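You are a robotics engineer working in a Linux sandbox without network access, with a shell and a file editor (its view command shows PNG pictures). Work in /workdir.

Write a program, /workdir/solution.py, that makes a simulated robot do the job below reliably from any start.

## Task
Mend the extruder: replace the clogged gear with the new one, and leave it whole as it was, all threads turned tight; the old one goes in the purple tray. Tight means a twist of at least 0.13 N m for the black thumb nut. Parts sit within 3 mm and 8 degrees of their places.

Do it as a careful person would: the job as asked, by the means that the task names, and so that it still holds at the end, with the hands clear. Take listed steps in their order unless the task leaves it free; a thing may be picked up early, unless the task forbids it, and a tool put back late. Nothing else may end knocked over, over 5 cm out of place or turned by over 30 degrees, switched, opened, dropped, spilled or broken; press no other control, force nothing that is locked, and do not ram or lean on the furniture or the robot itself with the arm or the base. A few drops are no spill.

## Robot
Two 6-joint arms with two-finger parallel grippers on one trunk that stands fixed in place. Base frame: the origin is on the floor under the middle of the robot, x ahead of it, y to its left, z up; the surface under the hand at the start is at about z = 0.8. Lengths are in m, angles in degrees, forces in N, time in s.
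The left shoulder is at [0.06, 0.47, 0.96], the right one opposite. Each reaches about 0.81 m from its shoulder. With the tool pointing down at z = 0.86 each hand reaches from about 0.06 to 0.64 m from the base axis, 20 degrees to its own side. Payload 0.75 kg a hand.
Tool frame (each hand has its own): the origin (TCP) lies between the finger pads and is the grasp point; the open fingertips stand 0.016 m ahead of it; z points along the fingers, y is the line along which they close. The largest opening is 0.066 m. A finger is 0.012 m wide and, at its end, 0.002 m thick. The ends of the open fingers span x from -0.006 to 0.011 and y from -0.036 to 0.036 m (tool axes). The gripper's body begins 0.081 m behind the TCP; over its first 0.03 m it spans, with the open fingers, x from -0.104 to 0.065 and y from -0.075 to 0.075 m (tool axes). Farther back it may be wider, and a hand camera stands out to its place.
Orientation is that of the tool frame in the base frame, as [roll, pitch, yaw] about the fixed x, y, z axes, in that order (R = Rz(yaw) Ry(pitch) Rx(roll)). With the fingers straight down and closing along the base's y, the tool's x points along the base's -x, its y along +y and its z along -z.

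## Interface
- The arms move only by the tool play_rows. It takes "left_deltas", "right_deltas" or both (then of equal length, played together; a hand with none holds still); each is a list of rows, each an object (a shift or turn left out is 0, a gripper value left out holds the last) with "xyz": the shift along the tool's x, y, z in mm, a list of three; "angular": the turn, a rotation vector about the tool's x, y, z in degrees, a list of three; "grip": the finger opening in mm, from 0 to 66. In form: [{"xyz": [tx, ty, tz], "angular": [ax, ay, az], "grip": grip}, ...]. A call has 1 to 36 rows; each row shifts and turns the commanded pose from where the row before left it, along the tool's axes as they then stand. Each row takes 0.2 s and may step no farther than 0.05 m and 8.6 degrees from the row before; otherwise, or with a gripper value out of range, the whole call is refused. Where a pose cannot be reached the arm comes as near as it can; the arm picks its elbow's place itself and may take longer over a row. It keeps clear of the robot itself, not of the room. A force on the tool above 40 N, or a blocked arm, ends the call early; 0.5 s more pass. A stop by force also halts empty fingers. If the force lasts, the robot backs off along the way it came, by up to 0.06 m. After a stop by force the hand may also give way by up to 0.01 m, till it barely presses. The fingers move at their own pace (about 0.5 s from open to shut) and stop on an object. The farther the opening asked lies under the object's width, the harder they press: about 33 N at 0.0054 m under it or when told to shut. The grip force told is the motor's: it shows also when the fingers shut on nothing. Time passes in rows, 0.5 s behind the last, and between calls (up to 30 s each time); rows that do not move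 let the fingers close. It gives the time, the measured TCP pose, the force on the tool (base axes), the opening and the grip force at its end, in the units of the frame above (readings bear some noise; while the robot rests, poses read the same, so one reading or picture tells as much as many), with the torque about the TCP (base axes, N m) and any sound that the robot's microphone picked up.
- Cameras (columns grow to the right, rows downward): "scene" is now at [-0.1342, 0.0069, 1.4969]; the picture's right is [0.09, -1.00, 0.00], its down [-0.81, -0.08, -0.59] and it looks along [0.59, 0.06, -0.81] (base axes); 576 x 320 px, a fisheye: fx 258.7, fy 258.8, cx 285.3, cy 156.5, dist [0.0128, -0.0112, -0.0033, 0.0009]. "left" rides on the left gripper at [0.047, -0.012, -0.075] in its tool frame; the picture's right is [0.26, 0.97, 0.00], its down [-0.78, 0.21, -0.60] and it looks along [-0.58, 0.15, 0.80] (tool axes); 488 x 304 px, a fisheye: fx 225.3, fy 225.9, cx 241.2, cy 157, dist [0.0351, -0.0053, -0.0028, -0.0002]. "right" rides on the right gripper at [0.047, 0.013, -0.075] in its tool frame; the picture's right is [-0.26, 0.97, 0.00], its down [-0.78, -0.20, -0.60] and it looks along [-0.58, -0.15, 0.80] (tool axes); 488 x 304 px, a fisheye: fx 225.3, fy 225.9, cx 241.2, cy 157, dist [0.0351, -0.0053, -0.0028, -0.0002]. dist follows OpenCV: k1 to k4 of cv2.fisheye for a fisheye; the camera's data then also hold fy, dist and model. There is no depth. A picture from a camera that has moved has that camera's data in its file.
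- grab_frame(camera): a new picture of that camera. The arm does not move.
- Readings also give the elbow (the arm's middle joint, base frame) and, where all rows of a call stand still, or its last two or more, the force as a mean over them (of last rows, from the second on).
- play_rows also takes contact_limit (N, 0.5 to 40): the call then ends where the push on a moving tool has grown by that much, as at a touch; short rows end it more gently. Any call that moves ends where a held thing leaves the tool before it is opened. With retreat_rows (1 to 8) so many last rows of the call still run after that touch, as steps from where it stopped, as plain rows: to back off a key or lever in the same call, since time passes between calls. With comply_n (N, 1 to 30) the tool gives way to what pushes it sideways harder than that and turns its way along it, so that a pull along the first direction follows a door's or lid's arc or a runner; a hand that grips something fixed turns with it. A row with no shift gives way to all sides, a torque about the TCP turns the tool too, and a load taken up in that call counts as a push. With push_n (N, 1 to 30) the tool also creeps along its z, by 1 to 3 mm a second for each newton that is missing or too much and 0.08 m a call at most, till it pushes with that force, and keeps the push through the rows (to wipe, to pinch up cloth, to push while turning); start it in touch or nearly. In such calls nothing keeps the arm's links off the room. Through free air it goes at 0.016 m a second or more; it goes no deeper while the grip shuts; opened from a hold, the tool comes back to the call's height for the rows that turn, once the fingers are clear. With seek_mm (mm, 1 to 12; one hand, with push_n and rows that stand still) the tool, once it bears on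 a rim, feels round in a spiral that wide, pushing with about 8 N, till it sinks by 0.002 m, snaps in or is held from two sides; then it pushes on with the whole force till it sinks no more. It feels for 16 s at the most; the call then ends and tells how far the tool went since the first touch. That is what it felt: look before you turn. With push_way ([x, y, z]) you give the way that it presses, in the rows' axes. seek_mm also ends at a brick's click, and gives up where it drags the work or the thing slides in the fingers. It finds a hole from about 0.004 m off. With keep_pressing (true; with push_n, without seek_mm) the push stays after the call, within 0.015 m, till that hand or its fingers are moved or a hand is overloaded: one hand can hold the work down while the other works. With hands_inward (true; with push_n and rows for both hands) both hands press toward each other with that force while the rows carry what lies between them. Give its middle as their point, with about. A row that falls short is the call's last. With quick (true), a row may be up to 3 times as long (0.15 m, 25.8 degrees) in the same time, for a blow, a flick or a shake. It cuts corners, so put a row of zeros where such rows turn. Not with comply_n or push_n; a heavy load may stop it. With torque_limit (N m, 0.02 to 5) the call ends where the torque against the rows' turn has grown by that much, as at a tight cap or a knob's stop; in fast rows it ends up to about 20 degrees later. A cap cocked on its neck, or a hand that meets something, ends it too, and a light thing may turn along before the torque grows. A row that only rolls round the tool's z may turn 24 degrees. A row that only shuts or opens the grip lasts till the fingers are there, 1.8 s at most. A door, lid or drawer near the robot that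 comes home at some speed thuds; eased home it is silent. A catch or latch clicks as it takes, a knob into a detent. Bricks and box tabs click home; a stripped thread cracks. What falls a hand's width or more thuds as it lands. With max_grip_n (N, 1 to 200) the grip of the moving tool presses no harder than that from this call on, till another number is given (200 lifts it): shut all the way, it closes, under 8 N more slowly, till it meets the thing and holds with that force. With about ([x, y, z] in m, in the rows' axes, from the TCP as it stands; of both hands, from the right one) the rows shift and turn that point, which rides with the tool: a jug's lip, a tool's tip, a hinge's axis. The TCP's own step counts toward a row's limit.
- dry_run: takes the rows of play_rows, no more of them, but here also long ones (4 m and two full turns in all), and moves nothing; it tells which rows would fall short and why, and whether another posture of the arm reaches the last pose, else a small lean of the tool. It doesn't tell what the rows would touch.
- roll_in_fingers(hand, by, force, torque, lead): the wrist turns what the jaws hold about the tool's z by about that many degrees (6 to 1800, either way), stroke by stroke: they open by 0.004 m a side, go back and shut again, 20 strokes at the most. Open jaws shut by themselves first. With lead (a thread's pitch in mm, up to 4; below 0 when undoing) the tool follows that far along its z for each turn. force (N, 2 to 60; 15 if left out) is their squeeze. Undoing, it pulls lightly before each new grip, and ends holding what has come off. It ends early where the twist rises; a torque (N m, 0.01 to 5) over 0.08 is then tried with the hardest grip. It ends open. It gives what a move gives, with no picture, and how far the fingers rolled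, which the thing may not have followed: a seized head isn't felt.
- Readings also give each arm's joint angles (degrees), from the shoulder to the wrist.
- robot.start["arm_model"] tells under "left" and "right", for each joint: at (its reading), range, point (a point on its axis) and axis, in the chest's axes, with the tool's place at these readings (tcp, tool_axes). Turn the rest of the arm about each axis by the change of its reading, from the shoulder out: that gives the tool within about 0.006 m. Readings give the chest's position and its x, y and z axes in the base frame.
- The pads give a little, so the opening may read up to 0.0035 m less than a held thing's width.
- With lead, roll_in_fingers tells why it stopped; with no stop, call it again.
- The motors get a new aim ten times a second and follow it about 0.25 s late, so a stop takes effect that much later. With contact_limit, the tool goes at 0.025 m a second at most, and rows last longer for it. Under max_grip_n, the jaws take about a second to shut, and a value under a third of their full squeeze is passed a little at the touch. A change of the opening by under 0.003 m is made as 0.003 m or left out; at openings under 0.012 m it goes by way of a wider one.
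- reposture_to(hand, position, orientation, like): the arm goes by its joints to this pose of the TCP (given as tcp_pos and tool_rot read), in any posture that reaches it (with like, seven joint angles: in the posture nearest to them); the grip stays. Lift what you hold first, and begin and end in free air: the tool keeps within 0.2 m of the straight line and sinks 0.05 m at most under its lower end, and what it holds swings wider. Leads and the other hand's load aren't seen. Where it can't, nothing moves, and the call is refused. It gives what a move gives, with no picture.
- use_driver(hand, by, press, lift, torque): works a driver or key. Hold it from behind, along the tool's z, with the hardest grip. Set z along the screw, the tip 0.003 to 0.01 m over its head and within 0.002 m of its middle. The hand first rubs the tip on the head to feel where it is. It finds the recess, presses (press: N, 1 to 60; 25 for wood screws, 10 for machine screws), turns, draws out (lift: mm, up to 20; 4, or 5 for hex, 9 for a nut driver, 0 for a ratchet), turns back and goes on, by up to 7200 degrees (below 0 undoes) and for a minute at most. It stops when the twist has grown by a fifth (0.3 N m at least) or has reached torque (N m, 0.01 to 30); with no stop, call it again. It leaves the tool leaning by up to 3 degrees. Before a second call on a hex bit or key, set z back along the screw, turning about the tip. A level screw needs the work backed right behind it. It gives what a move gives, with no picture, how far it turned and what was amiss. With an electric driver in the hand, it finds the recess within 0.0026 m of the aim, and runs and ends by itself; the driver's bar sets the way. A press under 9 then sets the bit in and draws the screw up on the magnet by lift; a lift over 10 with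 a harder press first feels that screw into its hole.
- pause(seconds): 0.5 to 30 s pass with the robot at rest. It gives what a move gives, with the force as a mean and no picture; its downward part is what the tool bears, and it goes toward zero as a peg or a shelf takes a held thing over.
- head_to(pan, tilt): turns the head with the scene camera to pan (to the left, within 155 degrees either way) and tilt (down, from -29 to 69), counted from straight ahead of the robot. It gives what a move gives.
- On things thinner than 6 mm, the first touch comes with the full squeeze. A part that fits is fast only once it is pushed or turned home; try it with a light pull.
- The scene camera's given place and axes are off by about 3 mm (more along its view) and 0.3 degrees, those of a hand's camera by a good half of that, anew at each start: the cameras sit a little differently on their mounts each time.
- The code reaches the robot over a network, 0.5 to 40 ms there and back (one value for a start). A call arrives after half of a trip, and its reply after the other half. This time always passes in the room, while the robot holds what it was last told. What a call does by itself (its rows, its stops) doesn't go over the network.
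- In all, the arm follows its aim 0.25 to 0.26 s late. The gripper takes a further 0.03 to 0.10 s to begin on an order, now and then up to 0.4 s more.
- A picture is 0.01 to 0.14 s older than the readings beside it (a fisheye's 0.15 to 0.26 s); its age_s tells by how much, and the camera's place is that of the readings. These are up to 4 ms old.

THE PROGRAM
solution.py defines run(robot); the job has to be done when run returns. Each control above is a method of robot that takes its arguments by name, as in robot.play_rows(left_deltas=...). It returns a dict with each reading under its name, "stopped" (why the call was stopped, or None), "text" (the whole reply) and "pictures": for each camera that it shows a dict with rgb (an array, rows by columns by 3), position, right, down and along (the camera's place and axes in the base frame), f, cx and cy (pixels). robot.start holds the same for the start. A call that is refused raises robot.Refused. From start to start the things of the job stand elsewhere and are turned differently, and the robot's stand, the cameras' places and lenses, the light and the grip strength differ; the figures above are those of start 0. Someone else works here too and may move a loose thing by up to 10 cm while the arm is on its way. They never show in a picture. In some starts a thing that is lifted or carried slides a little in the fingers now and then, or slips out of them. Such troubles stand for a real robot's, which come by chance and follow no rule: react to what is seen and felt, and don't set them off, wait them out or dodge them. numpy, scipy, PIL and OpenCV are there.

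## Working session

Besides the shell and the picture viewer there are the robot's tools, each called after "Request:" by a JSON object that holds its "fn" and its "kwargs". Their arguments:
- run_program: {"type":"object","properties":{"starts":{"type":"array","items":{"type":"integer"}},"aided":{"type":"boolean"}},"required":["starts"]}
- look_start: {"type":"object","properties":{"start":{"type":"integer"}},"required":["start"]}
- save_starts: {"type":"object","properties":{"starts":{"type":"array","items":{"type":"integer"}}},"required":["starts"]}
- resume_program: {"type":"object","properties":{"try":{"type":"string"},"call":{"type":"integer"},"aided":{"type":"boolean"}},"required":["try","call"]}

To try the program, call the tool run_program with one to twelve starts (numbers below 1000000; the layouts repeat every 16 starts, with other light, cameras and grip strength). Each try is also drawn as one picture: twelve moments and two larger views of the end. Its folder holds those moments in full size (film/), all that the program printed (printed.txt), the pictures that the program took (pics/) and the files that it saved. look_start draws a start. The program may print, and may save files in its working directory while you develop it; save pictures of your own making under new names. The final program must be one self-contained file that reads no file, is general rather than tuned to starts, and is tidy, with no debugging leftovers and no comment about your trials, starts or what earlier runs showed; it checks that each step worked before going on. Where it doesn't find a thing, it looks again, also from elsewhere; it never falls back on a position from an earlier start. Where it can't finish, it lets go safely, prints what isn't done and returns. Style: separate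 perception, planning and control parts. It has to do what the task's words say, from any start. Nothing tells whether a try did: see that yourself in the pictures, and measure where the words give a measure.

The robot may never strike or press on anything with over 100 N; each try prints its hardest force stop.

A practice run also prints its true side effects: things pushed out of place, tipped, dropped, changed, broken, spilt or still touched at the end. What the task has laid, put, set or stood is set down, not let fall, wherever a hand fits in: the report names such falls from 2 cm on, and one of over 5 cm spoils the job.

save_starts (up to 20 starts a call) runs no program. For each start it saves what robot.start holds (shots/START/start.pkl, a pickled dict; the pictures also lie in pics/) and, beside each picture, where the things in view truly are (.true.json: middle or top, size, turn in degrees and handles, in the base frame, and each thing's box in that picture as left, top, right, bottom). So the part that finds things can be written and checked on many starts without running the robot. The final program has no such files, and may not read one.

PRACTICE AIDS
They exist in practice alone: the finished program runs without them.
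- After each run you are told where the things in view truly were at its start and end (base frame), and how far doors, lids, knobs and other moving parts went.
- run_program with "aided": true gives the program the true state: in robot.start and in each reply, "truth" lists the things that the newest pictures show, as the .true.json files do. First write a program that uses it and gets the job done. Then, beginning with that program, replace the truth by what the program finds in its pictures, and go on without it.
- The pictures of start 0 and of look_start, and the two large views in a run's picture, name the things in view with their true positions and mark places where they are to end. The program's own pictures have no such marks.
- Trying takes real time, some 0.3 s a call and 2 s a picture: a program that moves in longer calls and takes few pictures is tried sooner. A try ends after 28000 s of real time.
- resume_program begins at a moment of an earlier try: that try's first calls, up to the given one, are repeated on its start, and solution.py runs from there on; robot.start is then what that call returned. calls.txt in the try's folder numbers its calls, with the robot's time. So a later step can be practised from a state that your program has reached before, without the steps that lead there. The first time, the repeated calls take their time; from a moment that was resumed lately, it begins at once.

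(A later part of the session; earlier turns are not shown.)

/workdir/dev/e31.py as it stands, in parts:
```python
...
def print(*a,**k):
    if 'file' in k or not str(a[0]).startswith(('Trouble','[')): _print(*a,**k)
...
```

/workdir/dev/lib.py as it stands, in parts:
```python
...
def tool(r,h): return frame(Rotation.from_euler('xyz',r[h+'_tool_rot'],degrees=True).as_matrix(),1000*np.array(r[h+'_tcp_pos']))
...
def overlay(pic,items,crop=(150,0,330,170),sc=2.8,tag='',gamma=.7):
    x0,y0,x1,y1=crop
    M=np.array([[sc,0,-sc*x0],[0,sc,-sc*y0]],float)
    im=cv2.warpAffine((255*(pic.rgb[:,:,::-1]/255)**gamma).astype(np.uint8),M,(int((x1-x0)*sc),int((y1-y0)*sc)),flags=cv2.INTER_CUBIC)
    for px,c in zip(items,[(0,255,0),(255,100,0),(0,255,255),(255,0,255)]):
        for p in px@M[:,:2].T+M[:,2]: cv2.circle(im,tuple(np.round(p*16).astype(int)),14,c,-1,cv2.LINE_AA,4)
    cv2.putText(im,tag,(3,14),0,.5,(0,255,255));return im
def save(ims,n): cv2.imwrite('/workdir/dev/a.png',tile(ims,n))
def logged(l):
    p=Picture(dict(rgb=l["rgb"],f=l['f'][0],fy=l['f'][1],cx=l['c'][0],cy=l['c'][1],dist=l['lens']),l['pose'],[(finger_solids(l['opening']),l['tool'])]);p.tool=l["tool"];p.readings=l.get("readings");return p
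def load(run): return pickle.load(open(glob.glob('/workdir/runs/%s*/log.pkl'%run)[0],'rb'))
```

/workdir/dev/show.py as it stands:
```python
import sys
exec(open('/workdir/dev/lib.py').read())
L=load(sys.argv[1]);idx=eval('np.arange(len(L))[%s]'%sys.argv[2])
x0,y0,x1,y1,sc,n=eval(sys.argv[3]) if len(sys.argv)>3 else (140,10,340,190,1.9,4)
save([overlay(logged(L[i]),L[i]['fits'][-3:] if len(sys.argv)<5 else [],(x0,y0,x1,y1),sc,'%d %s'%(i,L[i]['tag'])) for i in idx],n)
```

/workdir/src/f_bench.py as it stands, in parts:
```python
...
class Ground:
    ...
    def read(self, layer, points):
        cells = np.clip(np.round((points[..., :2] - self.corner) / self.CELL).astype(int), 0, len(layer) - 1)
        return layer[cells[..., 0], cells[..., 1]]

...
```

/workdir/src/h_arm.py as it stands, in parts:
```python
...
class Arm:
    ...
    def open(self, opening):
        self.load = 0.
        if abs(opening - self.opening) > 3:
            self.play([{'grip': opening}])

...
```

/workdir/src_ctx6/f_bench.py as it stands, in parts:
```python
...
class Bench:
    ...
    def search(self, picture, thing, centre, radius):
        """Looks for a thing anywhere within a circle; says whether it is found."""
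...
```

```bash
cd /workdir; for s in 48 49 50 51 52 53 54 55; do echo "##### $s"; grep -E "SUBJECT|INJECTED|RECOVERED|RECOVER |!! " runs/035_start$s/trace.txt | sed -E 's/; the commanded.*//; s/ +/ /g' | cut -c1-140 | head -48; done
```

```text
##### 48
[0 0] SUBJECT 0 /workdir/runs/035_start48
[138 194] !! None ['heard: thud'] clock: 194.1|left_tcp_pos: [0.4013, 0.1193, 0.9271]|left_tool_rot: [-178.6, -0.8, 81.2]|left_contact_force
[138 194] INJECTED over <385.3 137.4 896.0 y154.2 t-0.0,0.0>
[138 194] !!! RECOVER x
[177 240] RECOVERED 0 61 s
[180 246] INJECTED over <428.1 138.9 896.0 y-149.5 t0.0,-0.0>
[180 246] !!! RECOVER x
[273 366] RECOVERED 1 127 s
[275 372] INJECTED over <425.5 117.0 896.0 y-137.9 t-0.0,-0.0>
[275 372] !!! RECOVER x
[336 444] RECOVERED 2 78 s
[339 450] INJECTED over <448.1 115.3 896.0 y-55.3 t-0.0,0.0>
[339 450] !!! RECOVER x
[405 527] RECOVERED 3 83 s
[408 534] INJECTED over <444.8 107.7 896.0 y65.6 t0.0,-0.0>
[408 534] !!! RECOVER x
[477 612] RECOVERED 4 85 s
[480 619] INJECTED table <375.6 54.4 851.6 y-60.1 t-0.0,0.0>
[480 619] !!! RECOVER x
[531 679] RECOVERED 5 67 s
[534 686] !! None ['heard: thud'] clock: 685.6|left_tcp_pos: [0.4207, 0.0883, 0.9195]|left_tool_rot: [177.7, -1.4, -166.6]|left_contact_forc
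[534 686] INJECTED over <427.3 82.0 896.0 y111.5 t-0.0,-0.0>
[534 686] !!! RECOVER x
[817 1127] !!! RECOVER a place is out of the left arm's reach
[831 1144] !!! RECOVER the first nut is not where it was
[850 1167] !!! RECOVER the first nut is not where it was
[871 1191] !!! RECOVER the first nut is not where it was
[1145 1619] !!! RECOVER a place is out of the left arm's reach
[1158 1634] !!! RECOVER the first nut is not where it was
[1194 1678] !!! RECOVER the first nut is not where it was
[1365 1923] !!! RECOVER the first nut is not where it was
[1381 1940] !!! RECOVER the first nut is not where it was
[1453 2035] !!! RECOVER the first nut is not where it was
[1484 2066] !!! RECOVER the first nut is not where it was
[1505 2088] !!! RECOVER the first nut is not where it was
[1577 2183] !!! RECOVER the first nut is not where it was
[1593 2200] !!! RECOVER the first nut is not where it was
[1881 2636] !!! RECOVER a place is out of the left arm's reach
[1886 2643] !!! RECOVER the first nut is not where it was
[1920 2685] !!! RECOVER the first nut is not where it was
[1924 2688] !!! RECOVER the first nut is not where it was
[1960 2728] !! None ['heard: thud'] clock: 2727.9|left_tcp_pos: [0.405, 0.0873, 0.9197]|left_tool_rot: [-179.3, -3.1, 118.3]|left_contact_fo
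[1960 2728] INJECTED over <412.7 74.5 896.0 y-121.3 t-0.0,0.0>
[1960 2728] !!! RECOVER x
[1994 2766] RECOVERED 0 79 s
[1997 2773] INJECTED table <487.4 140.3 848.9 y-179.9 t-0.0,0.0>
[1997 2773] !!! RECOVER x
[2034 2819] !! stopped in row 9 (left hand): the force on the tool passed its limit at 46 N (the readings are from after the stop)
##### 49
[0 0] SUBJECT 1 /workdir/runs/035_start49
[254 343] INJECTED over <393.5 86.7 888.0 y-123.8 t0.0,0.0>
[254 343] !!! RECOVER x
[291 392] !!! RECOVER the cover is not where it was
[292 393] !!! RECOVER a place is out of the left arm's reach
[293 394] !!! RECOVER a place is out of the left arm's reach
[294 394] !!! RECOVER a place is out of the left arm's reach
[295 395] !!! RECOVER a place is out of the left arm's reach
[304 406] !!! RECOVER the cover is not where it was
[344 460] !!! RECOVER the cover is not where it was
[345 460] !!! RECOVER a place is out of the left arm's reach
[346 461] !!! RECOVER a place is out of the left arm's reach
[374 497] !!! RECOVER the cover is not where it was
[375 498] !!! RECOVER a place is out of the left arm's reach
[376 499] !!! RECOVER a place is out of the left arm's reach
[377 500] !!! RECOVER a place is out of the left arm's reach
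[402 533] !!! RECOVER the cover is not where it was
[439 584] !!! RECOVER the cover is not where it was
[440 585] !!! RECOVER a place is out of the left arm's reach
[441 586] !!! RECOVER a place is out of the left arm's reach
[466 617] !!! RECOVER the cover is not where it was
[503 671] !!! RECOVER the cover is not where it was
[528 702] !!! RECOVER the cover is not where it was
[565 752] !!! RECOVER the cover is not where it was
[601 800] !!! RECOVER the cover is not where it was
[638 851] !!! RECOVER the cover is not where it was
[678 908] !!! RECOVER the cover is not where it was
##### 50
[0 0] SUBJECT 2 /workdir/runs/035_start50
[294 394] INJECTED pin <390.8 95.5 888.4 y-146.8 t0.0,-0.0>
[294 394] !!! RECOVER x
[343 482] !!! RECOVER the new gear is nowhere to be found
[347 488] !!! RECOVER the new gear is not where it was
[395 574] !!! RECOVER the new gear is nowhere to be found
[399 581] !!! RECOVER the new gear is not where it was
[432 622] !!! RECOVER the new gear is not where it was
[453 648] !!! RECOVER the new gear is not where it was
[484 682] !!! RECOVER the new gear is not where it was
[518 724] !!! RECOVER the new gear is not where it was
[568 815] !!! RECOVER the new gear is nowhere to be found
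[577 826] !!! RECOVER the new gear is not where it was
[649 950] !!! RECOVER the new gear is nowhere to be found
[658 961] !!! RECOVER the new gear is not where it was
[790 1175] !!! RECOVER the new gear is nowhere to be found
[799 1186] !!! RECOVER the new gear is not where it was
[823 1215] !!! RECOVER the new gear is not where it was
[852 1249] !!! RECOVER the new gear is not where it was
[886 1286] !!! RECOVER the new gear is not where it was
[906 1307] !!! RECOVER the new gear is not where it was
[956 1400] !!! RECOVER the new gear is nowhere to be found
[962 1409] !!! RECOVER the new gear is not where it was
[987 1438] !!! RECOVER the new gear is not where it was
[1012 1469] !!! RECOVER the new gear is not where it was
[1036 1498] !!! RECOVER the new gear is not where it was
[1040 1502] !!! RECOVER the new gear is not where it was
[1073 1542] !!! RECOVER the new gear is not where it was
[1095 1567] !!! RECOVER the new gear is not where it was
[1117 1592] !!! RECOVER the new gear is not where it was
[1142 1620] !!! RECOVER the new gear is not where it was
[1163 1643] !!! RECOVER the new gear is not where it was
[1168 1647] !!! RECOVER the new gear is not where it was
[1187 1669] !!! RECOVER the new gear is not where it was
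[1207 1693] !!! RECOVER the new gear is not where it was
[1226 1716] !!! RECOVER the new gear is not where it was
[1244 1738] !!! RECOVER the new gear is not where it was
##### 51
[0 0] SUBJECT 3 /workdir/runs/035_start51
[233 315] !! None ['heard: thud'] clock: 314.9|left_tcp_pos: [0.3192, 0.1265, 0.9178]|left_tool_rot: [-178.3, 1.6, 119.4]|left_contact_force
[233 315] INJECTED over <319.1 132.2 888.0 y-101.8 t0.0,0.0>
[233 315] !!! RECOVER x
[487 696] !!! RECOVER a way is out of the left arm's reach
[494 706] !!! RECOVER the second nut is not where it was
[501 713] !!! RECOVER a place is out of the left arm's reach
[502 714] !!! RECOVER a place is out of the left arm's reach
[503 715] !!! RECOVER a place is out of the left arm's reach
[504 715] !!! RECOVER a place is out of the left arm's reach
[505 716] !!! RECOVER a place is out of the left arm's reach
[506 717] !!! RECOVER a place is out of the left arm's reach
[507 718] !!! RECOVER a place is out of the left arm's reach
##### 52
[0 0] SUBJECT 0 /workdir/runs/035_start52
[166 218] INJECTED pin <334.3 27.9 893.3 y-91.1 t-0.0,0.0>
[166 218] !!! RECOVER x
[233 296] RECOVERED 0 97 s
[235 302] INJECTED pin <331.6 27.8 891.7 y32.2 t-0.0,0.0>
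[235 302] !!! RECOVER x
[301 379] RECOVERED 1 84 s
[304 386] INJECTED pin <337.3 25.5 888.6 y-64.0 t-0.0,0.0>
[304 386] !!! RECOVER x
[335 422] RECOVERED 2 42 s
[338 427] !! None ['heard: thud'] clock: 426.9|left_tcp_pos: [0.2974, 0.0835, 0.9214]|left_tool_rot: [177.7, 1.0, 104.6]|left_contact_force:
[338 427] INJECTED over <304.4 75.1 896.0 y0.3 t-0.0,0.0>
[338 427] !!! RECOVER x
[365 458] RECOVERED 3 36 s
[368 464] INJECTED table <260.6 11.8 859.4 y-72.2 t0.0,0.0>
[368 464] !!! RECOVER x
[620 826] !!! RECOVER a place is out of the left arm's reach
[632 839] RECOVERED 4 381 s
[634 844] INJECTED pin <334.0 26.7 892.5 y-66.0 t-0.0,-0.0>
[634 844] !!! RECOVER x
[665 878] RECOVERED 5 39 s
[669 885] INJECTED over <334.6 55.1 896.0 y-80.4 t-0.0,-0.0>
[669 885] !!! RECOVER x
[732 959] RECOVERED 6 80 s
[735 966] INJECTED over <353.2 55.0 896.0 y107.3 t-0.0,-0.0>
[735 966] !!! RECOVER x
[802 1047] RECOVERED 7 89 s
[805 1054] !! None ['heard: thud'] clock: 1054.2|left_tcp_pos: [0.313, 0.0138, 0.9254]|left_tool_rot: [179.7, -1.5, 4.3]|left_contact_force:
[805 1054] INJECTED over <322.4 21.9 896.0 y-119.7 t0.0,0.0>
[805 1054] !!! RECOVER x
[826 1078] !!! RECOVER the first nut is not where it was
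[916 1208] !!! RECOVER the first nut is not where it was
[966 1274] !!! RECOVER the first nut is not where it was
[1186 1591] !!! RECOVER a place is out of the left arm's reach
[1196 1602] !!! RECOVER the first nut is not where it was
[1205 1611] !!! RECOVER the first nut is not where it was
[1223 1635] !!! RECOVER the first nut is not where it was
[1243 1656] !!! RECOVER the first nut is not where it was
[1264 1681] !!! RECOVER the first nut is not where it was
[1285 1706] !!! RECOVER the first nut is not where it was
[1334 1766] !!! RECOVER the first nut is not where it was
[1343 1775] !!! RECOVER the first nut is not where it was
[1364 1800] !!! RECOVER the first nut is not where it was
[1413 1860] !!! RECOVER the first nut is not where it was
[1434 1886] !!! RECOVER the first nut is not where it was
[1481 1945] !!! RECOVER the first nut is not where it was
[1502 1970] !!! RECOVER the first nut is not where it was
[1511 1979] !!! RECOVER the first nut is not where it was
##### 53
[0 0] SUBJECT 1 /workdir/runs/035_start53
[130 187] !! stopped in row 12 (left hand): the held thing left the tool
[130 187] !!! RECOVER the left hand lost what it held
[282 382] INJECTED pin <368.2 75.1 891.7 y-53.1 t0.0,-0.0>
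[282 382] !!! RECOVER x
[315 426] !! stopped in row 1 (left hand): the force on the tool passed its limit at 40 N (the readings are from after the stop)
[315 426] !!! RECOVER the left arm was stopped: stopped in row 1 (left hand): the force on the tool passed its limit at 40 N (the readings a
[336 456] !!! RECOVER the cover is not where it was
[354 480] !!! RECOVER the cover is not where it was
[371 503] !!! RECOVER the cover is not where it was
[467 652] !!! RECOVER the cover is not where it was
[473 658] !!! RECOVER the cover is not where it was
[493 681] !! stopped in row 3 (left hand): the force on the tool passed its limit at 50 N (the readings are from after the stop)
[494 683] !!! RECOVER the left arm was stopped: stopped in row 3 (left hand): the force on the tool passed its limit at 50 N (the readings a
[502 693] !! stopped in row 16 (left hand): the force on the tool passed its limit at 42 N (the readings are from after the stop)
[503 694] !!! RECOVER the left arm was stopped: stopped in row 16 (left hand): the force on the tool passed its limit at 42 N (the readings 
[514 710] !! stopped in row 16 (left hand): the force on the tool passed its limit at 42 N (the readings are from after the stop)
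[515 711] !!! RECOVER the left arm was stopped: stopped in row 16 (left hand): the force on the tool passed its limit at 42 N (the readings 
[523 722] !! stopped in row 18 (left hand): the force on the tool passed its limit at 40 N (the readings are from after the stop)
[524 723] !!! RECOVER the left arm was stopped: stopped in row 18 (left hand): the force on the tool passed its limit at 40 N (the readings 
[532 733] !! stopped in row 18 (left hand): the force on the tool passed its limit at 40 N (the readings are from after the stop)
[533 735] !!! RECOVER the left arm was stopped: stopped in row 18 (left hand): the force on the tool passed its limit at 40 N (the readings 
[541 746] !! stopped in row 18 (left hand): the force on the tool passed its limit at 41 N (the readings are from after the stop)
[542 747] !!! RECOVER the left arm was stopped: stopped in row 18 (left hand): the force on the tool passed its limit at 41 N (the readings 
[550 757] !! stopped in row 18 (left hand): the force on the tool passed its limit at 40 N (the readings are from after the stop)
[551 759] !!! RECOVER the left arm was stopped: stopped in row 18 (left hand): the force on the tool passed its limit at 40 N (the readings 
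[559 769] !! stopped in row 18 (left hand): the force on the tool passed its limit at 40 N (the readings are from after the stop)
[560 771] !!! RECOVER the left arm was stopped: stopped in row 18 (left hand): the force on the tool passed its limit at 40 N (the readings 
[568 782] !! stopped in row 18 (left hand): the force on the tool passed its limit at 40 N (the readings are from after the stop)
[569 783] !!! RECOVER the left arm was stopped: stopped in row 18 (left hand): the force on the tool passed its limit at 40 N (the readings 
[577 794] !! stopped in row 17 (left hand): the force on the tool passed its limit at 40 N (the readings are from after the stop)
[578 795] !!! RECOVER the left arm was stopped: stopped in row 17 (left hand): the force on the tool passed its limit at 40 N (the readings 
[586 806] !! stopped in row 18 (left hand): the force on the tool passed its limit at 40 N (the readings are from after the stop)
[587 807] !!! RECOVER the left arm was stopped: stopped in row 18 (left hand): the force on the tool passed its limit at 40 N (the readings 
[595 818] !! stopped in row 18 (left hand): the force on the tool passed its limit at 41 N (the readings are from after the stop)
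[596 819] !!! RECOVER the left arm was stopped: stopped in row 18 (left hand): the force on the tool passed its limit at 41 N (the readings 
[604 830] !! stopped in row 18 (left hand): the force on the tool passed its limit at 40 N (the readings are from after the stop)
[605 831] !!! RECOVER the left arm was stopped: stopped in row 18 (left hand): the force on the tool passed its limit at 40 N (the readings 
[613 842] !! stopped in row 18 (left hand): the force on the tool passed its limit at 40 N (the readings are from after the stop)
[614 843] !!! RECOVER the left arm was stopped: stopped in row 18 (left hand): the force on the tool passed its limit at 40 N (the readings 
[624 854] !! stopped in row 1 (left hand): the force on the tool passed its limit at 40 N (the readings are from after the stop)
[625 856] !!! RECOVER the left arm was stopped: stopped in row 1 (left hand): the force on the tool passed its limit at 40 N (the readings a
[633 866] !! stopped in row 18 (left hand): the force on the tool passed its limit at 42 N (the readings are from after the stop)
[634 868] !!! RECOVER the left arm was stopped: stopped in row 18 (left hand): the force on the tool passed its limit at 42 N (the readings 
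[642 879] !! stopped in row 18 (left hand): the force on the tool passed its limit at 40 N (the readings are from after the stop)
[643 880] !!! RECOVER the left arm was stopped: stopped in row 18 (left hand): the force on the tool passed its limit at 40 N (the readings 
[651 891] !! stopped in row 17 (left hand): the force on the tool passed its limit at 40 N (the readings are from after the stop)
[652 892] !!! RECOVER the left arm was stopped: stopped in row 17 (left hand): the force on the tool passed its limit at 40 N (the readings 
##### 54
[0 0] SUBJECT 2 /workdir/runs/035_start54
[276 380] INJECTED table <256.6 301.7 866.4 y43.0 t-0.0,-0.0>
[276 380] !!! RECOVER x
[354 486] RECOVERED 0 126 s
[356 492] INJECTED pin <350.5 263.4 887.4 y-84.2 t-0.0,0.0>
[356 492] !!! RECOVER x
[391 537] !!! RECOVER the new gear is not where it was
[461 629] RECOVERED 1 143 s
[464 636] INJECTED over <320.0 237.4 888.0 y-165.2 t0.0,0.0>
[464 636] !!! RECOVER x
[494 670] RECOVERED 2 41 s
[497 675] !! None ['heard: thud'] clock: 675.4|left_tcp_pos: [0.3174, 0.2776, 0.9237]|left_tool_rot: [179.3, 3.6, 153.9]|left_contact_force:
[497 675] INJECTED over <308.0 292.0 888.0 y122.0 t-0.0,0.0>
[497 675] !!! RECOVER x
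[667 902] !!! RECOVER the new gear is nowhere to be found
[681 920] RECOVERED 3 251 s
[683 924] INJECTED over <320.4 250.4 888.0 y119.5 t-0.0,0.0>
[683 924] !!! RECOVER x
[829 1134] !!! RECOVER the new gear is nowhere to be found
[836 1144] !!! RECOVER the new gear is not where it was
[993 1357] !!! RECOVER the new gear is nowhere to be found
[1004 1372] RECOVERED 4 452 s
[1006 1376] !! None ['heard: thud'] clock: 1375.9|left_tcp_pos: [0.3226, 0.2417, 0.9148]|left_tool_rot: [178.0, 2.4, 128.8]|left_contact_for
[1006 1376] INJECTED over <319.9 253.8 888.0 y113.4 t0.0,0.0>
[1006 1376] !!! RECOVER x
[1105 1520] !!! RECOVER the new gear is nowhere to be found
[1109 1527] !!! RECOVER the new gear is not where it was
[1207 1666] !!! RECOVER the new gear is nowhere to be found
[1211 1673] !!! RECOVER the new gear is not where it was
[1309 1814] !!! RECOVER the new gear is nowhere to be found
[1313 1821] !!! RECOVER the new gear is not where it was
[1411 1960] !!! RECOVER the new gear is nowhere to be found
[1415 1967] !!! RECOVER the new gear is not where it was
[1513 2103] !!! RECOVER the new gear is nowhere to be found
[1517 2110] !!! RECOVER the new gear is not where it was
[1603 2230] !!! RECOVER the new gear is nowhere to be found
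[1607 2237] !!! RECOVER the new gear is not where it was
[1693 2357] !!! RECOVER the new gear is nowhere to be found
[1699 2365] !!! RECOVER the new gear is not where it was
[1785 2489] !!! RECOVER the new gear is nowhere to be found
[1791 2498] !!! RECOVER the new gear is not where it was
[1877 2622] !!! RECOVER the new gear is nowhere to be found
[1881 2629] !!! RECOVER the new gear is not where it was
[1967 2754] !!! RECOVER the new gear is nowhere to be found
[1973 2763] !!! RECOVER the new gear is not where it was
[2059 2890] !!! RECOVER the new gear is nowhere to be found
[2065 2898] !!! RECOVER the new gear is not where it was
[2151 3026] !!! RECOVER the new gear is nowhere to be found
##### 55
[0 0] SUBJECT 3 /workdir/runs/035_start55
[233 317] INJECTED pin <338.5 116.9 888.0 y-42.3 t0.0,0.0>
[233 317] !!! RECOVER x
[264 354] RECOVERED 0 51 s
[266 358] INJECTED over <311.5 145.0 888.0 y96.4 t0.0,0.0>
[266 358] !!! RECOVER x
[310 408] !!! RECOVER the second nut is not where it was
[336 437] !!! RECOVER the second nut is not where it was
[362 467] !!! RECOVER the second nut is not where it was
[388 497] !!! RECOVER the second nut is not where it was
[414 526] !!! RECOVER the second nut is not where it was
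[426 540] !!! RECOVER the second nut is not where it was
[452 569] !!! RECOVER the second nut is not where it was
[481 602] !!! RECOVER the second nut is not where it was
[507 631] !!! RECOVER the second nut is not where it was
[533 662] !!! RECOVER the second nut is not where it was
[626 792] INJECTED pin <333.9 111.3 892.2 y142.2 t0.0,0.0>
[626 792] !!! RECOVER x
[791 1042] !!! RECOVER the second nut is out of reach
[793 1046] !!! RECOVER the second nut is out of reach
[795 1048] !!! RECOVER the second nut is out of reach
[796 1049] !!! RECOVER the second nut is out of reach
[798 1050] !!! RECOVER the second nut is out of reach
[799 1051] !!! RECOVER the second nut is out of reach
[800 1052] !!! RECOVER the second nut is out of reach
[802 1054] !!! RECOVER the second nut is out of reach
[803 1054] !!! RECOVER the second nut is out of reach
[804 1055] !!! RECOVER the second nut is out of reach
[805 1056] !!! RECOVER the second nut is out of reach
[807 1057] !!! RECOVER the second nut is out of reach
[808 1058] !!! RECOVER the second nut is out of reach
[810 1060] !!! RECOVER the second nut is out of reach
[811 1060] !!! RECOVER the second nut is out of reach
[812 1061] !!! RECOVER the second nut is out of reach
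[813 1062] !!! RECOVER the second nut is out of reach
[815 1064] !!! RECOVER the second nut is out of reach
[816 1064] !!! RECOVER the second nut is out of reach
[817 1065] !!! RECOVER the second nut is out of reach
[818 1066] !!! RECOVER the second nut is out of reach
[820 1067] !!! RECOVER the second nut is out of reach
[821 1068] !!! RECOVER the second nut is out of reach
```

```bash
cd /workdir && cat > dev/k.py <<'E'
import sys,re
run,a,b=sys.argv[1],int(sys.argv[2]),int(sys.argv[3]);keep=sys.argv[4] if len(sys.argv)>4 else 'bla|new|clo|extcov';mode=sys.argv[5] if len(sys.argv)>5 else ''
last=None
for l in open('/workdir/runs/%s/trace.txt'%run):
    n=int(l[1:].split()[0])
    if not a<=n<=b: continue
    l=re.sub(r' +',' ',l.rstrip());l=re.sub(r'^\[(\d+) \d+\]',r'\1',l)
    if re.match(r'\d+ #',l):
        t=' '.join(m.group(0) for m in re.finditer(r'(?:%s)\w*\([^)]*\) y-?\d+ t\d+'%keep,l))
        head=re.match(r'\d+ #\d+ \w+( <[^>]*>)?',l)
        if t!=last or 'p' in mode: print(head.group(0) if 'p' in mode else ' '.join(l.split()[:3]),t if t!=last else '')
        last=t;continue
    if 'fit[' in l:
        if 'f' in mode: print(re.sub(r' in tool.*','',l))
        continue
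    if re.search(r'land|> close_in|< examine|> examine|touch_down|wring',l) and 'l' not in mode: continue
    print(re.sub(r'; the commanded.*|\(the readings.*','',l)[:170])
E
python3 dev/k.py 035_start49 250 470 extcov f | cut -c1-150 | head -90
```

```text
250 #42 close_in extcov(281,230,4) y-119 t0
250 fit[3] 0.94 n189 <283.0 227.2 800.9 y-119.3 t0.0,-0.1> moved [-0.3 -0.4 0.9]
250 < close_in =
251 shuts_on 41.20 = True 41.2
254 INJECTED over <393.5 86.7 888.0 y-123.8 t0.0,0.0>
254 !!! RECOVER x
256 > find cover
260 #43 examine extcov(444,119,21) y4 t90
260 fit[15] 0.84 n223 <374.4 70.9 800.1 y-123.5 t0.2,0.2> moved [ 0.5 -0.8 0.1]
264 fit[15] 0.88 n215 <374.2 71.5 799.8 y-124.0 t-0.2,-0.0> moved [-0.2 0.7 -0.2]
268 fit[15] 0.72 n297 <374.1 71.2 800.5 y-123.6 t0.1,-0.5> moved [-0.1 -0.3 0.5]
268 attitude 36 1.00 <440.5 114.0 822.9 y-49.6 t57.2,3.0> from [447.6 113.2 825. ]
268 examine ( ) cover [410.1 98.2] = True rest 1 askew 0 level None <440.5 114.0 822.9 y-49.6 t57.2,3.0>
268 > pick_up cover 0
272 fit[3] 0.54 n84 <441.2 114.5 821.7 y15.3 t57.2,3.2> moved [0.7 0.5 0.7]
274 fit[3] 0.50 n132 <441.8 114.5 822.6 y19.3 t57.2,3.0> moved [ 0.7 -0.1 1.6]
277 fit[3] 0.47 n194 <441.6 114.1 822.1 y5.1 t57.2,2.9> moved [-0.2 -0.3 1.1]
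277 < close_in =
278 shuts_on 41.20 = True 41.2
279 > stand_up cover
279 > put_at [360.3 310.4] -163.00
279 > set_down <358.0 309.7 833.3 y17.0 t-0.0,-0.3> 4
287 #49 put_at extcov(357,312,21) y107 t90
287 fit[3] 0.46 n132 <357.5 307.9 822.3 y17.8 t54.9,16.4> moved [-0.3 -0.7 1.3]
291 fit[3] 0.30 n135 <354.6 311.5 821.3 y90.2 t56.0,12.1> moved [-2.9 3.6 0.3]
291 !!! RECOVER the cover is not where it was
292 !!! RECOVER a place is out of the left arm's reach
293 !!! RECOVER a place is out of the left arm's reach
294 !!! RECOVER a place is out of the left arm's reach
295 !!! RECOVER a place is out of the left arm's reach
297 > pick_up cover 0
299 fit[3] 0.54 n84 <356.7 308.1 821.9 y22.1 t54.9,16.5> moved [-0.8 0.2 0.9]
301 fit[3] 0.47 n131 <357.4 308.2 822.8 y23.5 t54.9,16.6> moved [0.7 0.1 1.8]
304 fit[3] 0.45 n194 <357.8 307.8 822.3 y30.1 t54.8,16.7> moved [ 0.3 -0.4 1.3]
304 !!! RECOVER the cover is not where it was
306 > find cover
316 attitude 25 0.85 <364.6 309.3 823.0 y-38.7 t-54.9,-16.5> from [359.9 308.2 825. ]
316 examine ( ) cover [357.4 308.2] = True rest 1 askew 0 level None <364.6 309.3 823.0 y-38.7 t-54.9,-16.5>
316 > pick_up cover 0
320 fit[3] 1.00 n84 <363.9 310.6 822.4 y-119.8 t-54.8,-16.8> moved [-0.7 1.2 1.4]
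322 fit[3] 0.98 n132 <363.6 310.3 823.0 y-98.6 t-54.8,-16.6> moved [-0.4 -0.3 2. ]
325 fit[3] 0.98 n194 <363.8 310.1 822.2 y-113.3 t-54.8,-16.6> moved [ 0.3 -0.2 1.2]
328 fit[3] 0.95 n194 <364.0 310.5 821.9 y-113.0 t-54.8,-16.6> moved [0.2 0.4 0.9]
328 < close_in =
329 shuts_on 41.20 = True 41.2
330 > stand_up cover
330 > put_at [360.3 310.4] -163.00
330 > set_down <358.0 309.6 833.9 y17.1 t0.1,0.4> 4
340 #61 put_at extcov(356,312,21) y108 t90
340 fit[3] 0.52 n131 <356.5 307.8 822.5 y20.0 t54.8,16.8> moved [ 0.2 -0.4 1.5]
344 fit[3] 0.31 n136 <354.5 308.1 821.4 y96.5 t55.8,13.2> moved [-1.9 0.4 0.4]
344 !!! RECOVER the cover is not where it was
345 !!! RECOVER a place is out of the left arm's reach
346 !!! RECOVER a place is out of the left arm's reach
348 > pick_up cover 0
350 fit[3] 0.55 n84 <355.7 308.1 821.7 y21.4 t54.8,16.6> moved [-0.7 0.3 0.7]
352 fit[3] 0.55 n136 <356.8 307.9 822.7 y22.5 t54.8,16.8> moved [ 1. -0.1 1.7]
355 fit[3] 0.53 n190 <356.8 307.8 822.2 y35.9 t54.7,17.0> moved [-0. -0.1 1.2]
358 fit[3] 0.54 n194 <356.7 307.7 822.1 y28.4 t54.7,17.0> moved [-0. -0.1 1.1]
358 < close_in =
359 shuts_on 41.20 = True 41.2
360 > stand_up cover
360 > put_at [360.3 310.4] -163.00
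360 > set_down <357.6 309.7 834.1 y17.3 t0.2,-0.6> 4
370 #67 put_at extcov(357,313,21) y107 t90
370 fit[3] 0.51 n131 <357.7 308.6 822.3 y18.4 t54.9,16.4> moved [ 0.5 -0.5 1.3]
374 fit[3] 0.31 n140 <355.4 312.9 821.5 y96.2 t56.1,11.7> moved [-2.3 4.3 0.5]
374 !!! RECOVER the cover is not where it was
375 !!! RECOVER a place is out of the left arm's reach
376 !!! RECOVER a place is out of the left arm's reach
377 !!! RECOVER a place is out of the left arm's reach
379 > pick_up cover 0
381 fit[3] 0.57 n84 <357.1 308.9 821.8 y21.1 t54.9,16.4> moved [-0.6 0.3 0.8]
383 fit[3] 0.53 n132 <357.7 308.8 822.7 y24.2 t54.9,16.5> moved [ 0.6 -0.2 1.7]
386 fit[3] 0.52 n194 <357.8 308.9 822.3 y14.5 t54.9,16.5> moved [0.1 0.1 1.3]
386 < close_in =
387 shuts_on 41.20 = True 41.2
388 > stand_up cover
388 > put_at [360.3 310.4] -163.00
388 > set_down <357.5 309.7 834.8 y17.4 t-0.0,-0.6> 4
398 #72 put_at extcov(357,312,21) y108 t90
398 fit[3] 0.53 n132 <357.2 307.8 822.5 y21.4 t54.7,16.9> moved [-0.6 -0.5 1.5]
402 fit[3] 0.24 n140 <355.5 312.2 821.8 y104.1 t56.2,11.3> moved [-1.7 4.4 0.8]
402 !!! RECOVER the cover is not where it was
404 > find cover
414 attitude 38 0.87 <356.5 307.0 822.6 y-81.1 t54.8,16.9> from [359.7 307.8 825. ]
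414 examine ( ) cover [357.2 307.8] = True rest 1 askew 0 level None <356.5 307.0 822.6 y-81.1 t54.8,16.9>
414 > pick_up cover 0
418 fit[3] 0.56 n84 <356.6 307.7 821.8 y21.4 t54.8,16.9> moved [0.1 0.7 0.8]
420 fit[3] 0.54 n132 <356.9 307.9 822.3 y23.5 t54.7,17.0> moved [0.3 0.2 1.3]
```

```bash
cd /workdir && python3 dev/show.py 035_start49 "[43,44,45,47,49,50,58,59]" "120,0,360,220,1.5,4"
```

```text
(no output)
```

View /workdir/dev/a.png

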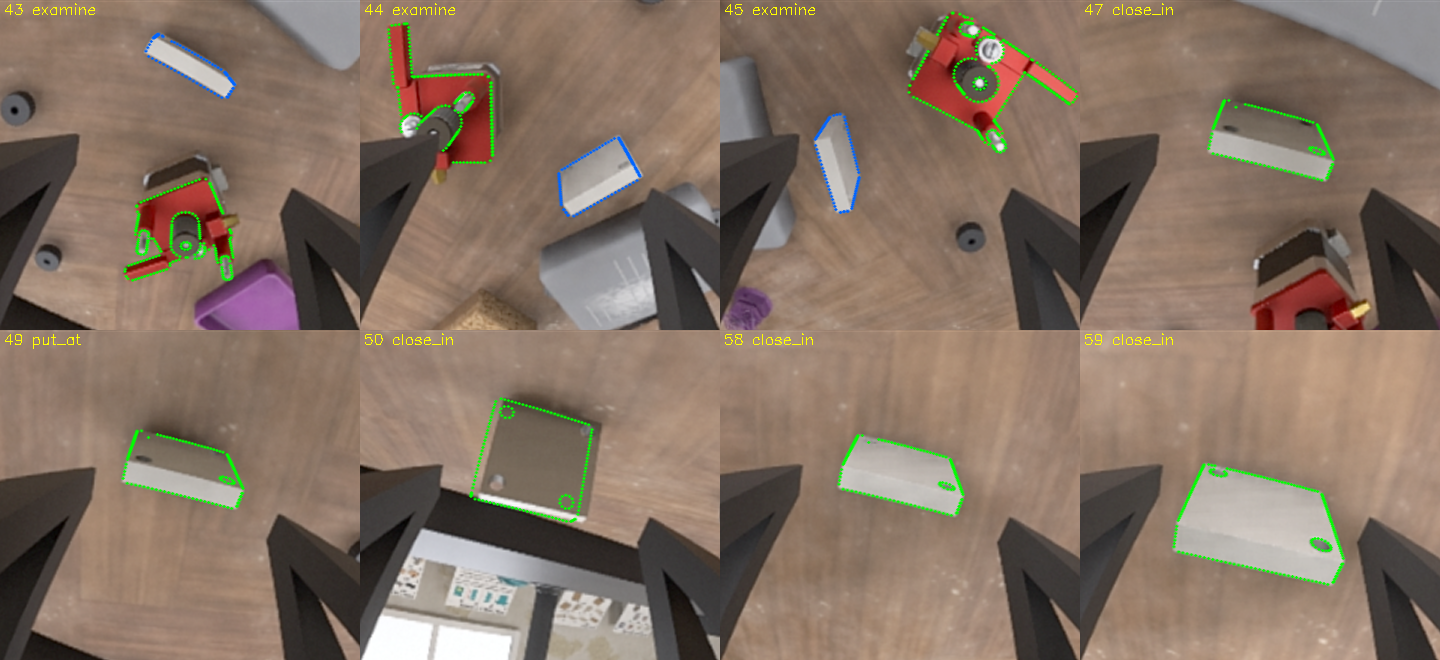

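```bash
cd /workdir && python3 dev/k.py 035_start50 290 500 'new|extmot' f | cut -c1-150 | head -70
```

```text
290 shuts_on 13.30 = True 13.4
294 INJECTED pin <390.8 95.5 888.4 y-146.8 t0.0,-0.0>
294 !!! RECOVER x
297 > find new gear
300 #53 examine extmot(390,88,39) y-18 t0 newgea(398,81,54) y78 t70
300 fit[12] 0.70 n278 <390.7 94.7 800.8 y-17.5 t0.1,0.1> moved [0. 1. 0.8]
304 fit[12] 0.68 n243 <389.5 94.8 800.6 y-17.6 t0.1,0.2> moved [-1.2 0.1 0.6]
308 fit[12] 0.66 n284 <390.3 93.9 801.0 y-17.8 t-0.2,-0.0> moved [ 0.8 -1. 1. ]
308 attitude 18 0.41 <393.8 78.1 852.6 y73.7 t13.4,55.6> from [394.7 81.2 844. ]
308 examine ( ) new gear [392.2 91.2] = False rest 0 askew 0 level None <392.2 91.2 800.0 y-146.8 t0.0,0.0>
312 fit[12] 0.78 n175 <389.3 94.8 800.6 y-18.0 t-0.0,0.1> moved [-1. 1. 0.6]
312 fit[5] 0.72 n137 <437.7 -49.8 798.8 y129.8 t0.1,-0.1> moved [ 0.3 -0.7 -1.2]
312 fit[3] 0.75 n28 <432.1 -39.3 800.0 y-100.1 t0.0,-0.0> moved [-1.3 -0.5 -0. ]
312 fit[4] 0.99 n37 <418.8 208.9 800.0 y-23.5 t0.0,0.0> moved [-0.7 -0. -0. ]
312 fit[4] 1.00 n34 <490.0 177.4 799.9 y-0.4 t0.0,-0.0> moved [-1.1 0.1 -0.1]
312 places_for new gear [392.2 91.2] = ()
315 fit[12] 0.75 n157 <390.3 93.7 800.3 y-18.0 t-0.2,-0.1> moved [ 1. -1.2 0.3]
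315 fit[5] 0.99 n44 <438.7 -56.2 800.0 y130.1 t-0.0,0.0> moved [ 0.9 -6.4 -0. ]
315 fit[3] 0.00 n0 <432.1 -39.3 800.0 y-100.1 t0.0,0.0> moved [0. 0. 0.]
315 fit[4] 1.00 n32 <419.9 207.1 800.0 y-23.5 t-0.0,0.0> moved [ 1.1 -1.8 -0. ]
315 fit[4] 0.94 n32 <491.3 175.9 800.0 y-0.4 t0.0,0.0> moved [ 1.3 -1.5 -0. ]
315 places_for new gear [392.2 91.2] = ()
318 fit[12] 0.70 n187 <390.3 95.2 800.2 y-17.9 t0.2,-0.1> moved [0. 1.6 0.2]
318 fit[5] 0.90 n86 <436.7 -49.8 798.0 y130.0 t0.0,-0.1> moved [-2. 6.4 -2. ]
318 fit[3] 1.00 n13 <431.4 -39.1 800.0 y-100.1 t-0.0,0.0> moved [-0.7 0.3 0. ]
318 fit[4] 0.63 n38 <420.0 209.7 800.2 y-23.5 t-0.0,0.0> moved [0.1 2.5 0.2]
318 fit[4] 0.00 n0 <491.3 175.9 800.0 y-0.4 t0.0,0.0> moved [0. 0. 0.]
318 places_for new gear [392.2 91.2] = ()
321 fit[12] 0.80 n107 <389.3 94.6 799.7 y-17.3 t-0.0,0.0> moved [-1. -0.6 -0.3]
321 fit[3] 0.83 n70 <499.3 278.0 799.7 y7.9 t-0.0,-0.0> moved [-2.3 0.6 -0.3]
321 fit[4] 0.93 n40 <418.5 208.5 800.1 y-23.5 t0.0,0.0> moved [-1.5 -1.2 0.1]
321 fit[4] 1.00 n37 <489.7 177.2 799.8 y-0.4 t0.0,0.0> moved [-1.6 1.3 -0.2]
321 places_for new gear [440 150] = ()
323 fit[12] 0.71 n128 <389.6 94.5 800.3 y-17.6 t-0.1,-0.0> moved [ 0.3 -0.1 0.3]
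323 fit[5] 0.69 n108 <437.7 -49.7 798.2 y129.9 t0.1,-0.1> moved [ 1.1 0.1 -1.8]
323 fit[3] 1.00 n31 <432.1 -39.3 800.1 y-100.1 t0.0,0.0> moved [ 0.7 -0.2 0.1]
323 places_for new gear [440 0] = ()
325 fit[12] 0.73 n111 <389.1 94.5 799.5 y-17.5 t0.0,0.1> moved [-0.5 -0. -0.5]
325 places_for new gear [260 150] = ()
327 fit[12] 0.75 n130 <388.5 95.4 800.4 y-17.9 t-0.0,0.0> moved [-0.6 0.9 0.4]
327 places_for new gear [260 0] = ()
329 #63 find extmot(390,88,39) y-18 t0
329 fit[3] 0.91 n70 <500.3 276.9 800.0 y7.3 t0.0,-0.0> moved [ 1. -1.2 0. ]
329 fit[4] 1.00 n9 <418.7 208.0 800.0 y-23.5 t0.0,0.0> moved [ 0.3 -0.5 0. ]
329 fit[4] 1.00 n15 <490.4 176.9 800.0 y-0.4 t0.0,-0.0> moved [ 0.8 -0.3 0. ]
329 places_for new gear [440 300] = ()
331 #64 find extmot(390,88,39) y-18 t0 newgea(398,81,54) y78 t70
331 fit[5] 0.71 n145 <437.8 -50.2 797.6 y131.6 t-0.0,-0.0> moved [ 0. -0.5 -2.4]
331 fit[3] 0.91 n34 <432.6 -37.5 800.1 y-100.1 t-0.0,-0.0> moved [0.4 1.7 0.1]
331 places_for new gear [ 440 -150] = ()
333 places_for new gear [260 300] = ()
335 places_for new gear [ 260 -150] = ()
337 #67 find extmot(390,88,39) y-18 t0
337 places_for new gear [440 450] = ()
339 places_for new gear [260 450] = ()
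341 places_for new gear [ 440 -300] = ()
343 places_for new gear [ 260 -300] = ()
343 !!! RECOVER the new gear is nowhere to be found
344 > pick_up new gear 0
347 #71 close_in extmot(390,88,39) y-18 t0 newgea(398,81,54) y78 t70
347 fit[3] 0.00 n0 <392.2 91.2 800.0 y-146.8 t0.0,0.0> moved [0. 0. 0.]
347 !!! RECOVER the new gear is not where it was
348 > find new gear
352 fit[12] 0.69 n279 <390.4 95.0 801.0 y-17.6 t0.2,-0.0> moved [ 1.9 -0.5 1. ]
356 fit[12] 0.76 n248 <389.4 94.4 800.9 y-17.8 t0.1,0.3> moved [-1. -0.5 0.9]
360 fit[12] 0.67 n282 <390.3 93.9 800.9 y-17.8 t-0.2,-0.1> moved [ 0.8 -0.5 0.9]
360 attitude 16 0.46 <389.6 76.8 856.3 y-131.7 t38.5,42.4> from [394.7 81.2 844. ]
360 examine ( ) new gear [392.2 91.2] = False rest 0 askew 0 level None <392.2 91.2 800.0 y-146.8 t0.0,0.0>
364 fit[12] 0.80 n177 <389.1 95.0 800.3 y-18.0 t-0.1,0.1> moved [-1.1 1.1 0.3]
364 fit[5] 0.83 n138 <437.1 -49.6 798.7 y129.9 t0.2,-0.2> moved [-0.7 0.5 -1.3]
```

```bash
cd /workdir && python3 dev/k.py 035_start48 530 700 'bla' | cut -c1-150 | head -40; python3 dev/k.py 035_start51 230 330 'bla' | cut -c1-150 | head -30
```

```text
530 shuts_on 18.50 = True 18.5
531 RECOVERED 5 67 s
534 !! None ['heard: thud'] clock: 685.6|left_tcp_pos: [0.4207, 0.0883, 0.9195]|left_tool_rot: [177.7, -1.4, -166.6]|left_contact_force: [5.1, -4.8, -
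534 INJECTED over <427.3 82.0 896.0 y111.5 t-0.0,-0.0>
534 !!! RECOVER x
537 > find first nut
541 #111 examine blanut(437,138,80) y-138 t0 blanut(419,85,6) y-64 t0
549 attitude 0 0.45 <426.4 79.5 801.9 y-0.0 t0.7,1.4> from [429.1 82.4 802.5]
549 examine ( ) first nut [424.1 77.4] = False rest 0 askew 0 level None <424.1 77.4 800.0 y112.7 t0.0,0.0>
552 places_for first nut [424.1 77.4] = (<425.0 80.6 800.0 y0.0 t0.0,0.0> <297.8 59.0 800.0 y0.0 t0.0,0.0> <297.8 59.0 800.0 y0.0 t0.0,0.0>)
562 attitude 0 0.42 <426.3 79.8 800.7 y-0.0 t2.6,1.1> from [430. 83.1 800. ]
562 examine ( ) first nut [425. 80.6] = False rest 0 askew 0 level None <424.1 77.4 800.0 y112.7 t0.0,0.0>
566 #118 examine blanut(419,85,6) y-64 t0
570 #119 examine 
574 #120 examine blanut(437,138,80) y-138 t0
574 attitude 17 0.34 <224.9 0.1 829.2 y89.4 t18.0,54.4> from [237.8 4. 822.5]
574 examine ( ) first nut [297.8 59. ] = False rest 0 askew 0 level None <424.1 77.4 800.0 y112.7 t0.0,0.0>
578 #121 examine blanut(419,85,6) y-64 t0
582 #122 examine blanut(437,138,80) y-138 t0
586 attitude 8 0.23 <224.9 11.0 830.6 y105.6 t17.5,-54.4> from [237.8 6.5 822.5]
586 examine ( ) first nut [297.8 59. ] = False rest 0 askew 0 level None <424.1 77.4 800.0 y112.7 t0.0,0.0>
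589 #124 find blanut(437,138,80) y-138 t0 blanut(419,85,6) y-64 t0
589 places_for first nut [424.1 77.4] = (<426.2 78.2 800.0 y0.0 t0.0,0.0> <299.0 32.6 800.0 y0.0 t0.0,0.0>)
599 attitude 0 0.41 <426.4 79.5 801.9 y0.0 t1.6,2.0> from [428.7 83.2 802.5]
599 examine ( ) first nut [426.2 78.2] = False rest 0 askew 0 level None <424.1 77.4 800.0 y112.7 t0.0,0.0>
602 #128 examine blanut(419,85,6) y-64 t0
606 #129 examine blanut(437,138,80) y-138 t0 blanut(419,85,6) y-64 t0
610 attitude 19 0.18 <250.9 40.2 827.3 y150.0 t9.4,56.5> from [239. 52.6 822.5]
610 examine ( ) first nut [299. 32.6] = False rest 0 askew 0 level None <424.1 77.4 800.0 y112.7 t0.0,0.0>
614 #131 find blanut(437,138,80) y-138 t0
614 places_for first nut [424.1 77.4] = (<301.4 109.4 800.0 y0.0 t0.0,0.0>)
616 #132 examine blanut(419,85,6) y-64 t0
620 #133 examine blanut(437,138,80) y-138 t0 blanut(419,85,6) y-64 t0
624 #134 examine 
624 attitude 9 0.24 <255.2 69.7 827.3 y-50.6 t34.0,-46.1> from [241.4 59.4 822.5]
624 examine ( ) first nut [301.4 109.4] = False rest 0 askew 0 level None <424.1 77.4 800.0 y112.7 t0.0,0.0>
628 #135 find blanut(437,138,80) y-138 t0 blanut(419,85,6) y-64 t0
628 places_for first nut [440 150] = (<424.0 80.0 800.0 y0.0 t0.0,0.0> <425.2 80.0 800.0 y0.0 t0.0,0.0> <300.4 96.8 800.0 y0.0 t0.0,0.0>)
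639 attitude 0 0.44 <426.4 79.2 802.1 y-0.0 t1.6,1.3> from [429. 82.5 802.5]
639 examine ( ) first nut [424. 80.] = False rest 0 askew 0 level None <424.1 77.4 800.0 y112.7 t0.0,0.0>
230 shuts_on 18.50 = True 18.7
233 !! None ['heard: thud'] clock: 314.9|left_tcp_pos: [0.3192, 0.1265, 0.9178]|left_tool_rot: [-178.3, 1.6, 119.4]|left_contact_force: [-0.6, 0.6, -0
233 INJECTED over <319.1 132.2 888.0 y-101.8 t0.0,0.0>
233 !!! RECOVER x
236 > find second nut
240 #39 examine blanut(321,128,6) y26 t0 blanut(404,155,6) y38 t0
248 attitude 13 0.19 <263.2 69.3 886.9 y179.7 t57.1,-4.4> from [260.4 71.8 880. ]
248 examine ( ) second nut [320.4 131.8] = False rest 0 askew 0 level None <320.4 131.8 800.0 y-102.3 t0.0,0.0>
252 places_for second nut [320.4 131.8] = (<320.1 131.4 800.0 y0.0 t0.0,0.0>)
263 attitude 13 0.18 <262.3 68.8 888.1 y-8.3 t57.2,-2.9> from [260.1 71.4 880. ]
263 examine ( ) second nut [320.1 131.4] = False rest 0 askew 0 level None <320.4 131.8 800.0 y-102.3 t0.0,0.0>
265 places_for second nut [320.4 131.8] = ()
268 places_for second nut [320.4 131.8] = (<321.3 132.6 800.0 y0.0 t0.0,0.0>)
278 attitude 12 0.34 <268.9 69.6 886.8 y165.7 t56.7,-7.1> from [261.3 72.6 880. ]
278 examine ( ) second nut [321.3 132.6] = False rest 0 askew 0 level None <320.4 131.8 800.0 y-102.3 t0.0,0.0>
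282 places_for second nut [260 150] = (<319.6 131.6 800.0 y0.0 t0.0,0.0> <149.2 88.4 800.0 y0.0 t0.0,0.0>)
293 attitude 12 0.19 <261.7 70.3 885.9 y167.1 t56.6,-8.5> from [259.6 71.6 880. ]
293 examine ( ) second nut [319.6 131.6] = False rest 0 askew 0 level None <320.4 131.8 800.0 y-102.3 t0.0,0.0>
305 attitude 7 0.22 <186.7 99.8 802.8 y-88.0 t1.8,-57.3> from [179.2 90.9 797.5]
305 examine ( ) second nut [149.2 88.4] = False rest 0 askew 0 level None <320.4 131.8 800.0 y-102.3 t0.0,0.0>
309 places_for second nut [440 150] = (<323.2 131.6 800.0 y0.0 t0.0,0.0> <482.8 120.8 800.0 y0.0 t0.0,0.0> <482.8 120.8 800.0 y0.0 t0.0,0.0>)
320 attitude 12 0.27 <268.9 69.4 887.0 y165.2 t56.8,-6.9> from [263.2 71.6 880. ]
320 examine ( ) second nut [323.2 131.6] = False rest 0 askew 0 level None <320.4 131.8 800.0 y-102.3 t0.0,0.0>
```

```bash
cd /workdir && cat > dev/multi.py <<'E'
import sys
exec(open('/workdir/dev/lib.py').read())
ims=[]
for spec in sys.argv[2:]:
    run,idx=spec.split(':');L=load(run)
    for i in eval('['+idx+']'):
        x0,y0,x1,y1,sc,n=eval(sys.argv[1]);ims.append(overlay(logged(L[i]),L[i]['fits'][-2:],(x0,y0,x1,y1),sc,'%s %d %s'%(run[-2:],i,L[i]['tag'])))
save(ims,n)
E
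python3 dev/multi.py "140,0,360,200,2,3" 035_start50:53,54,55 035_start48:111,112,113 035_start51:39,40,41
```

```text
(no output)
```

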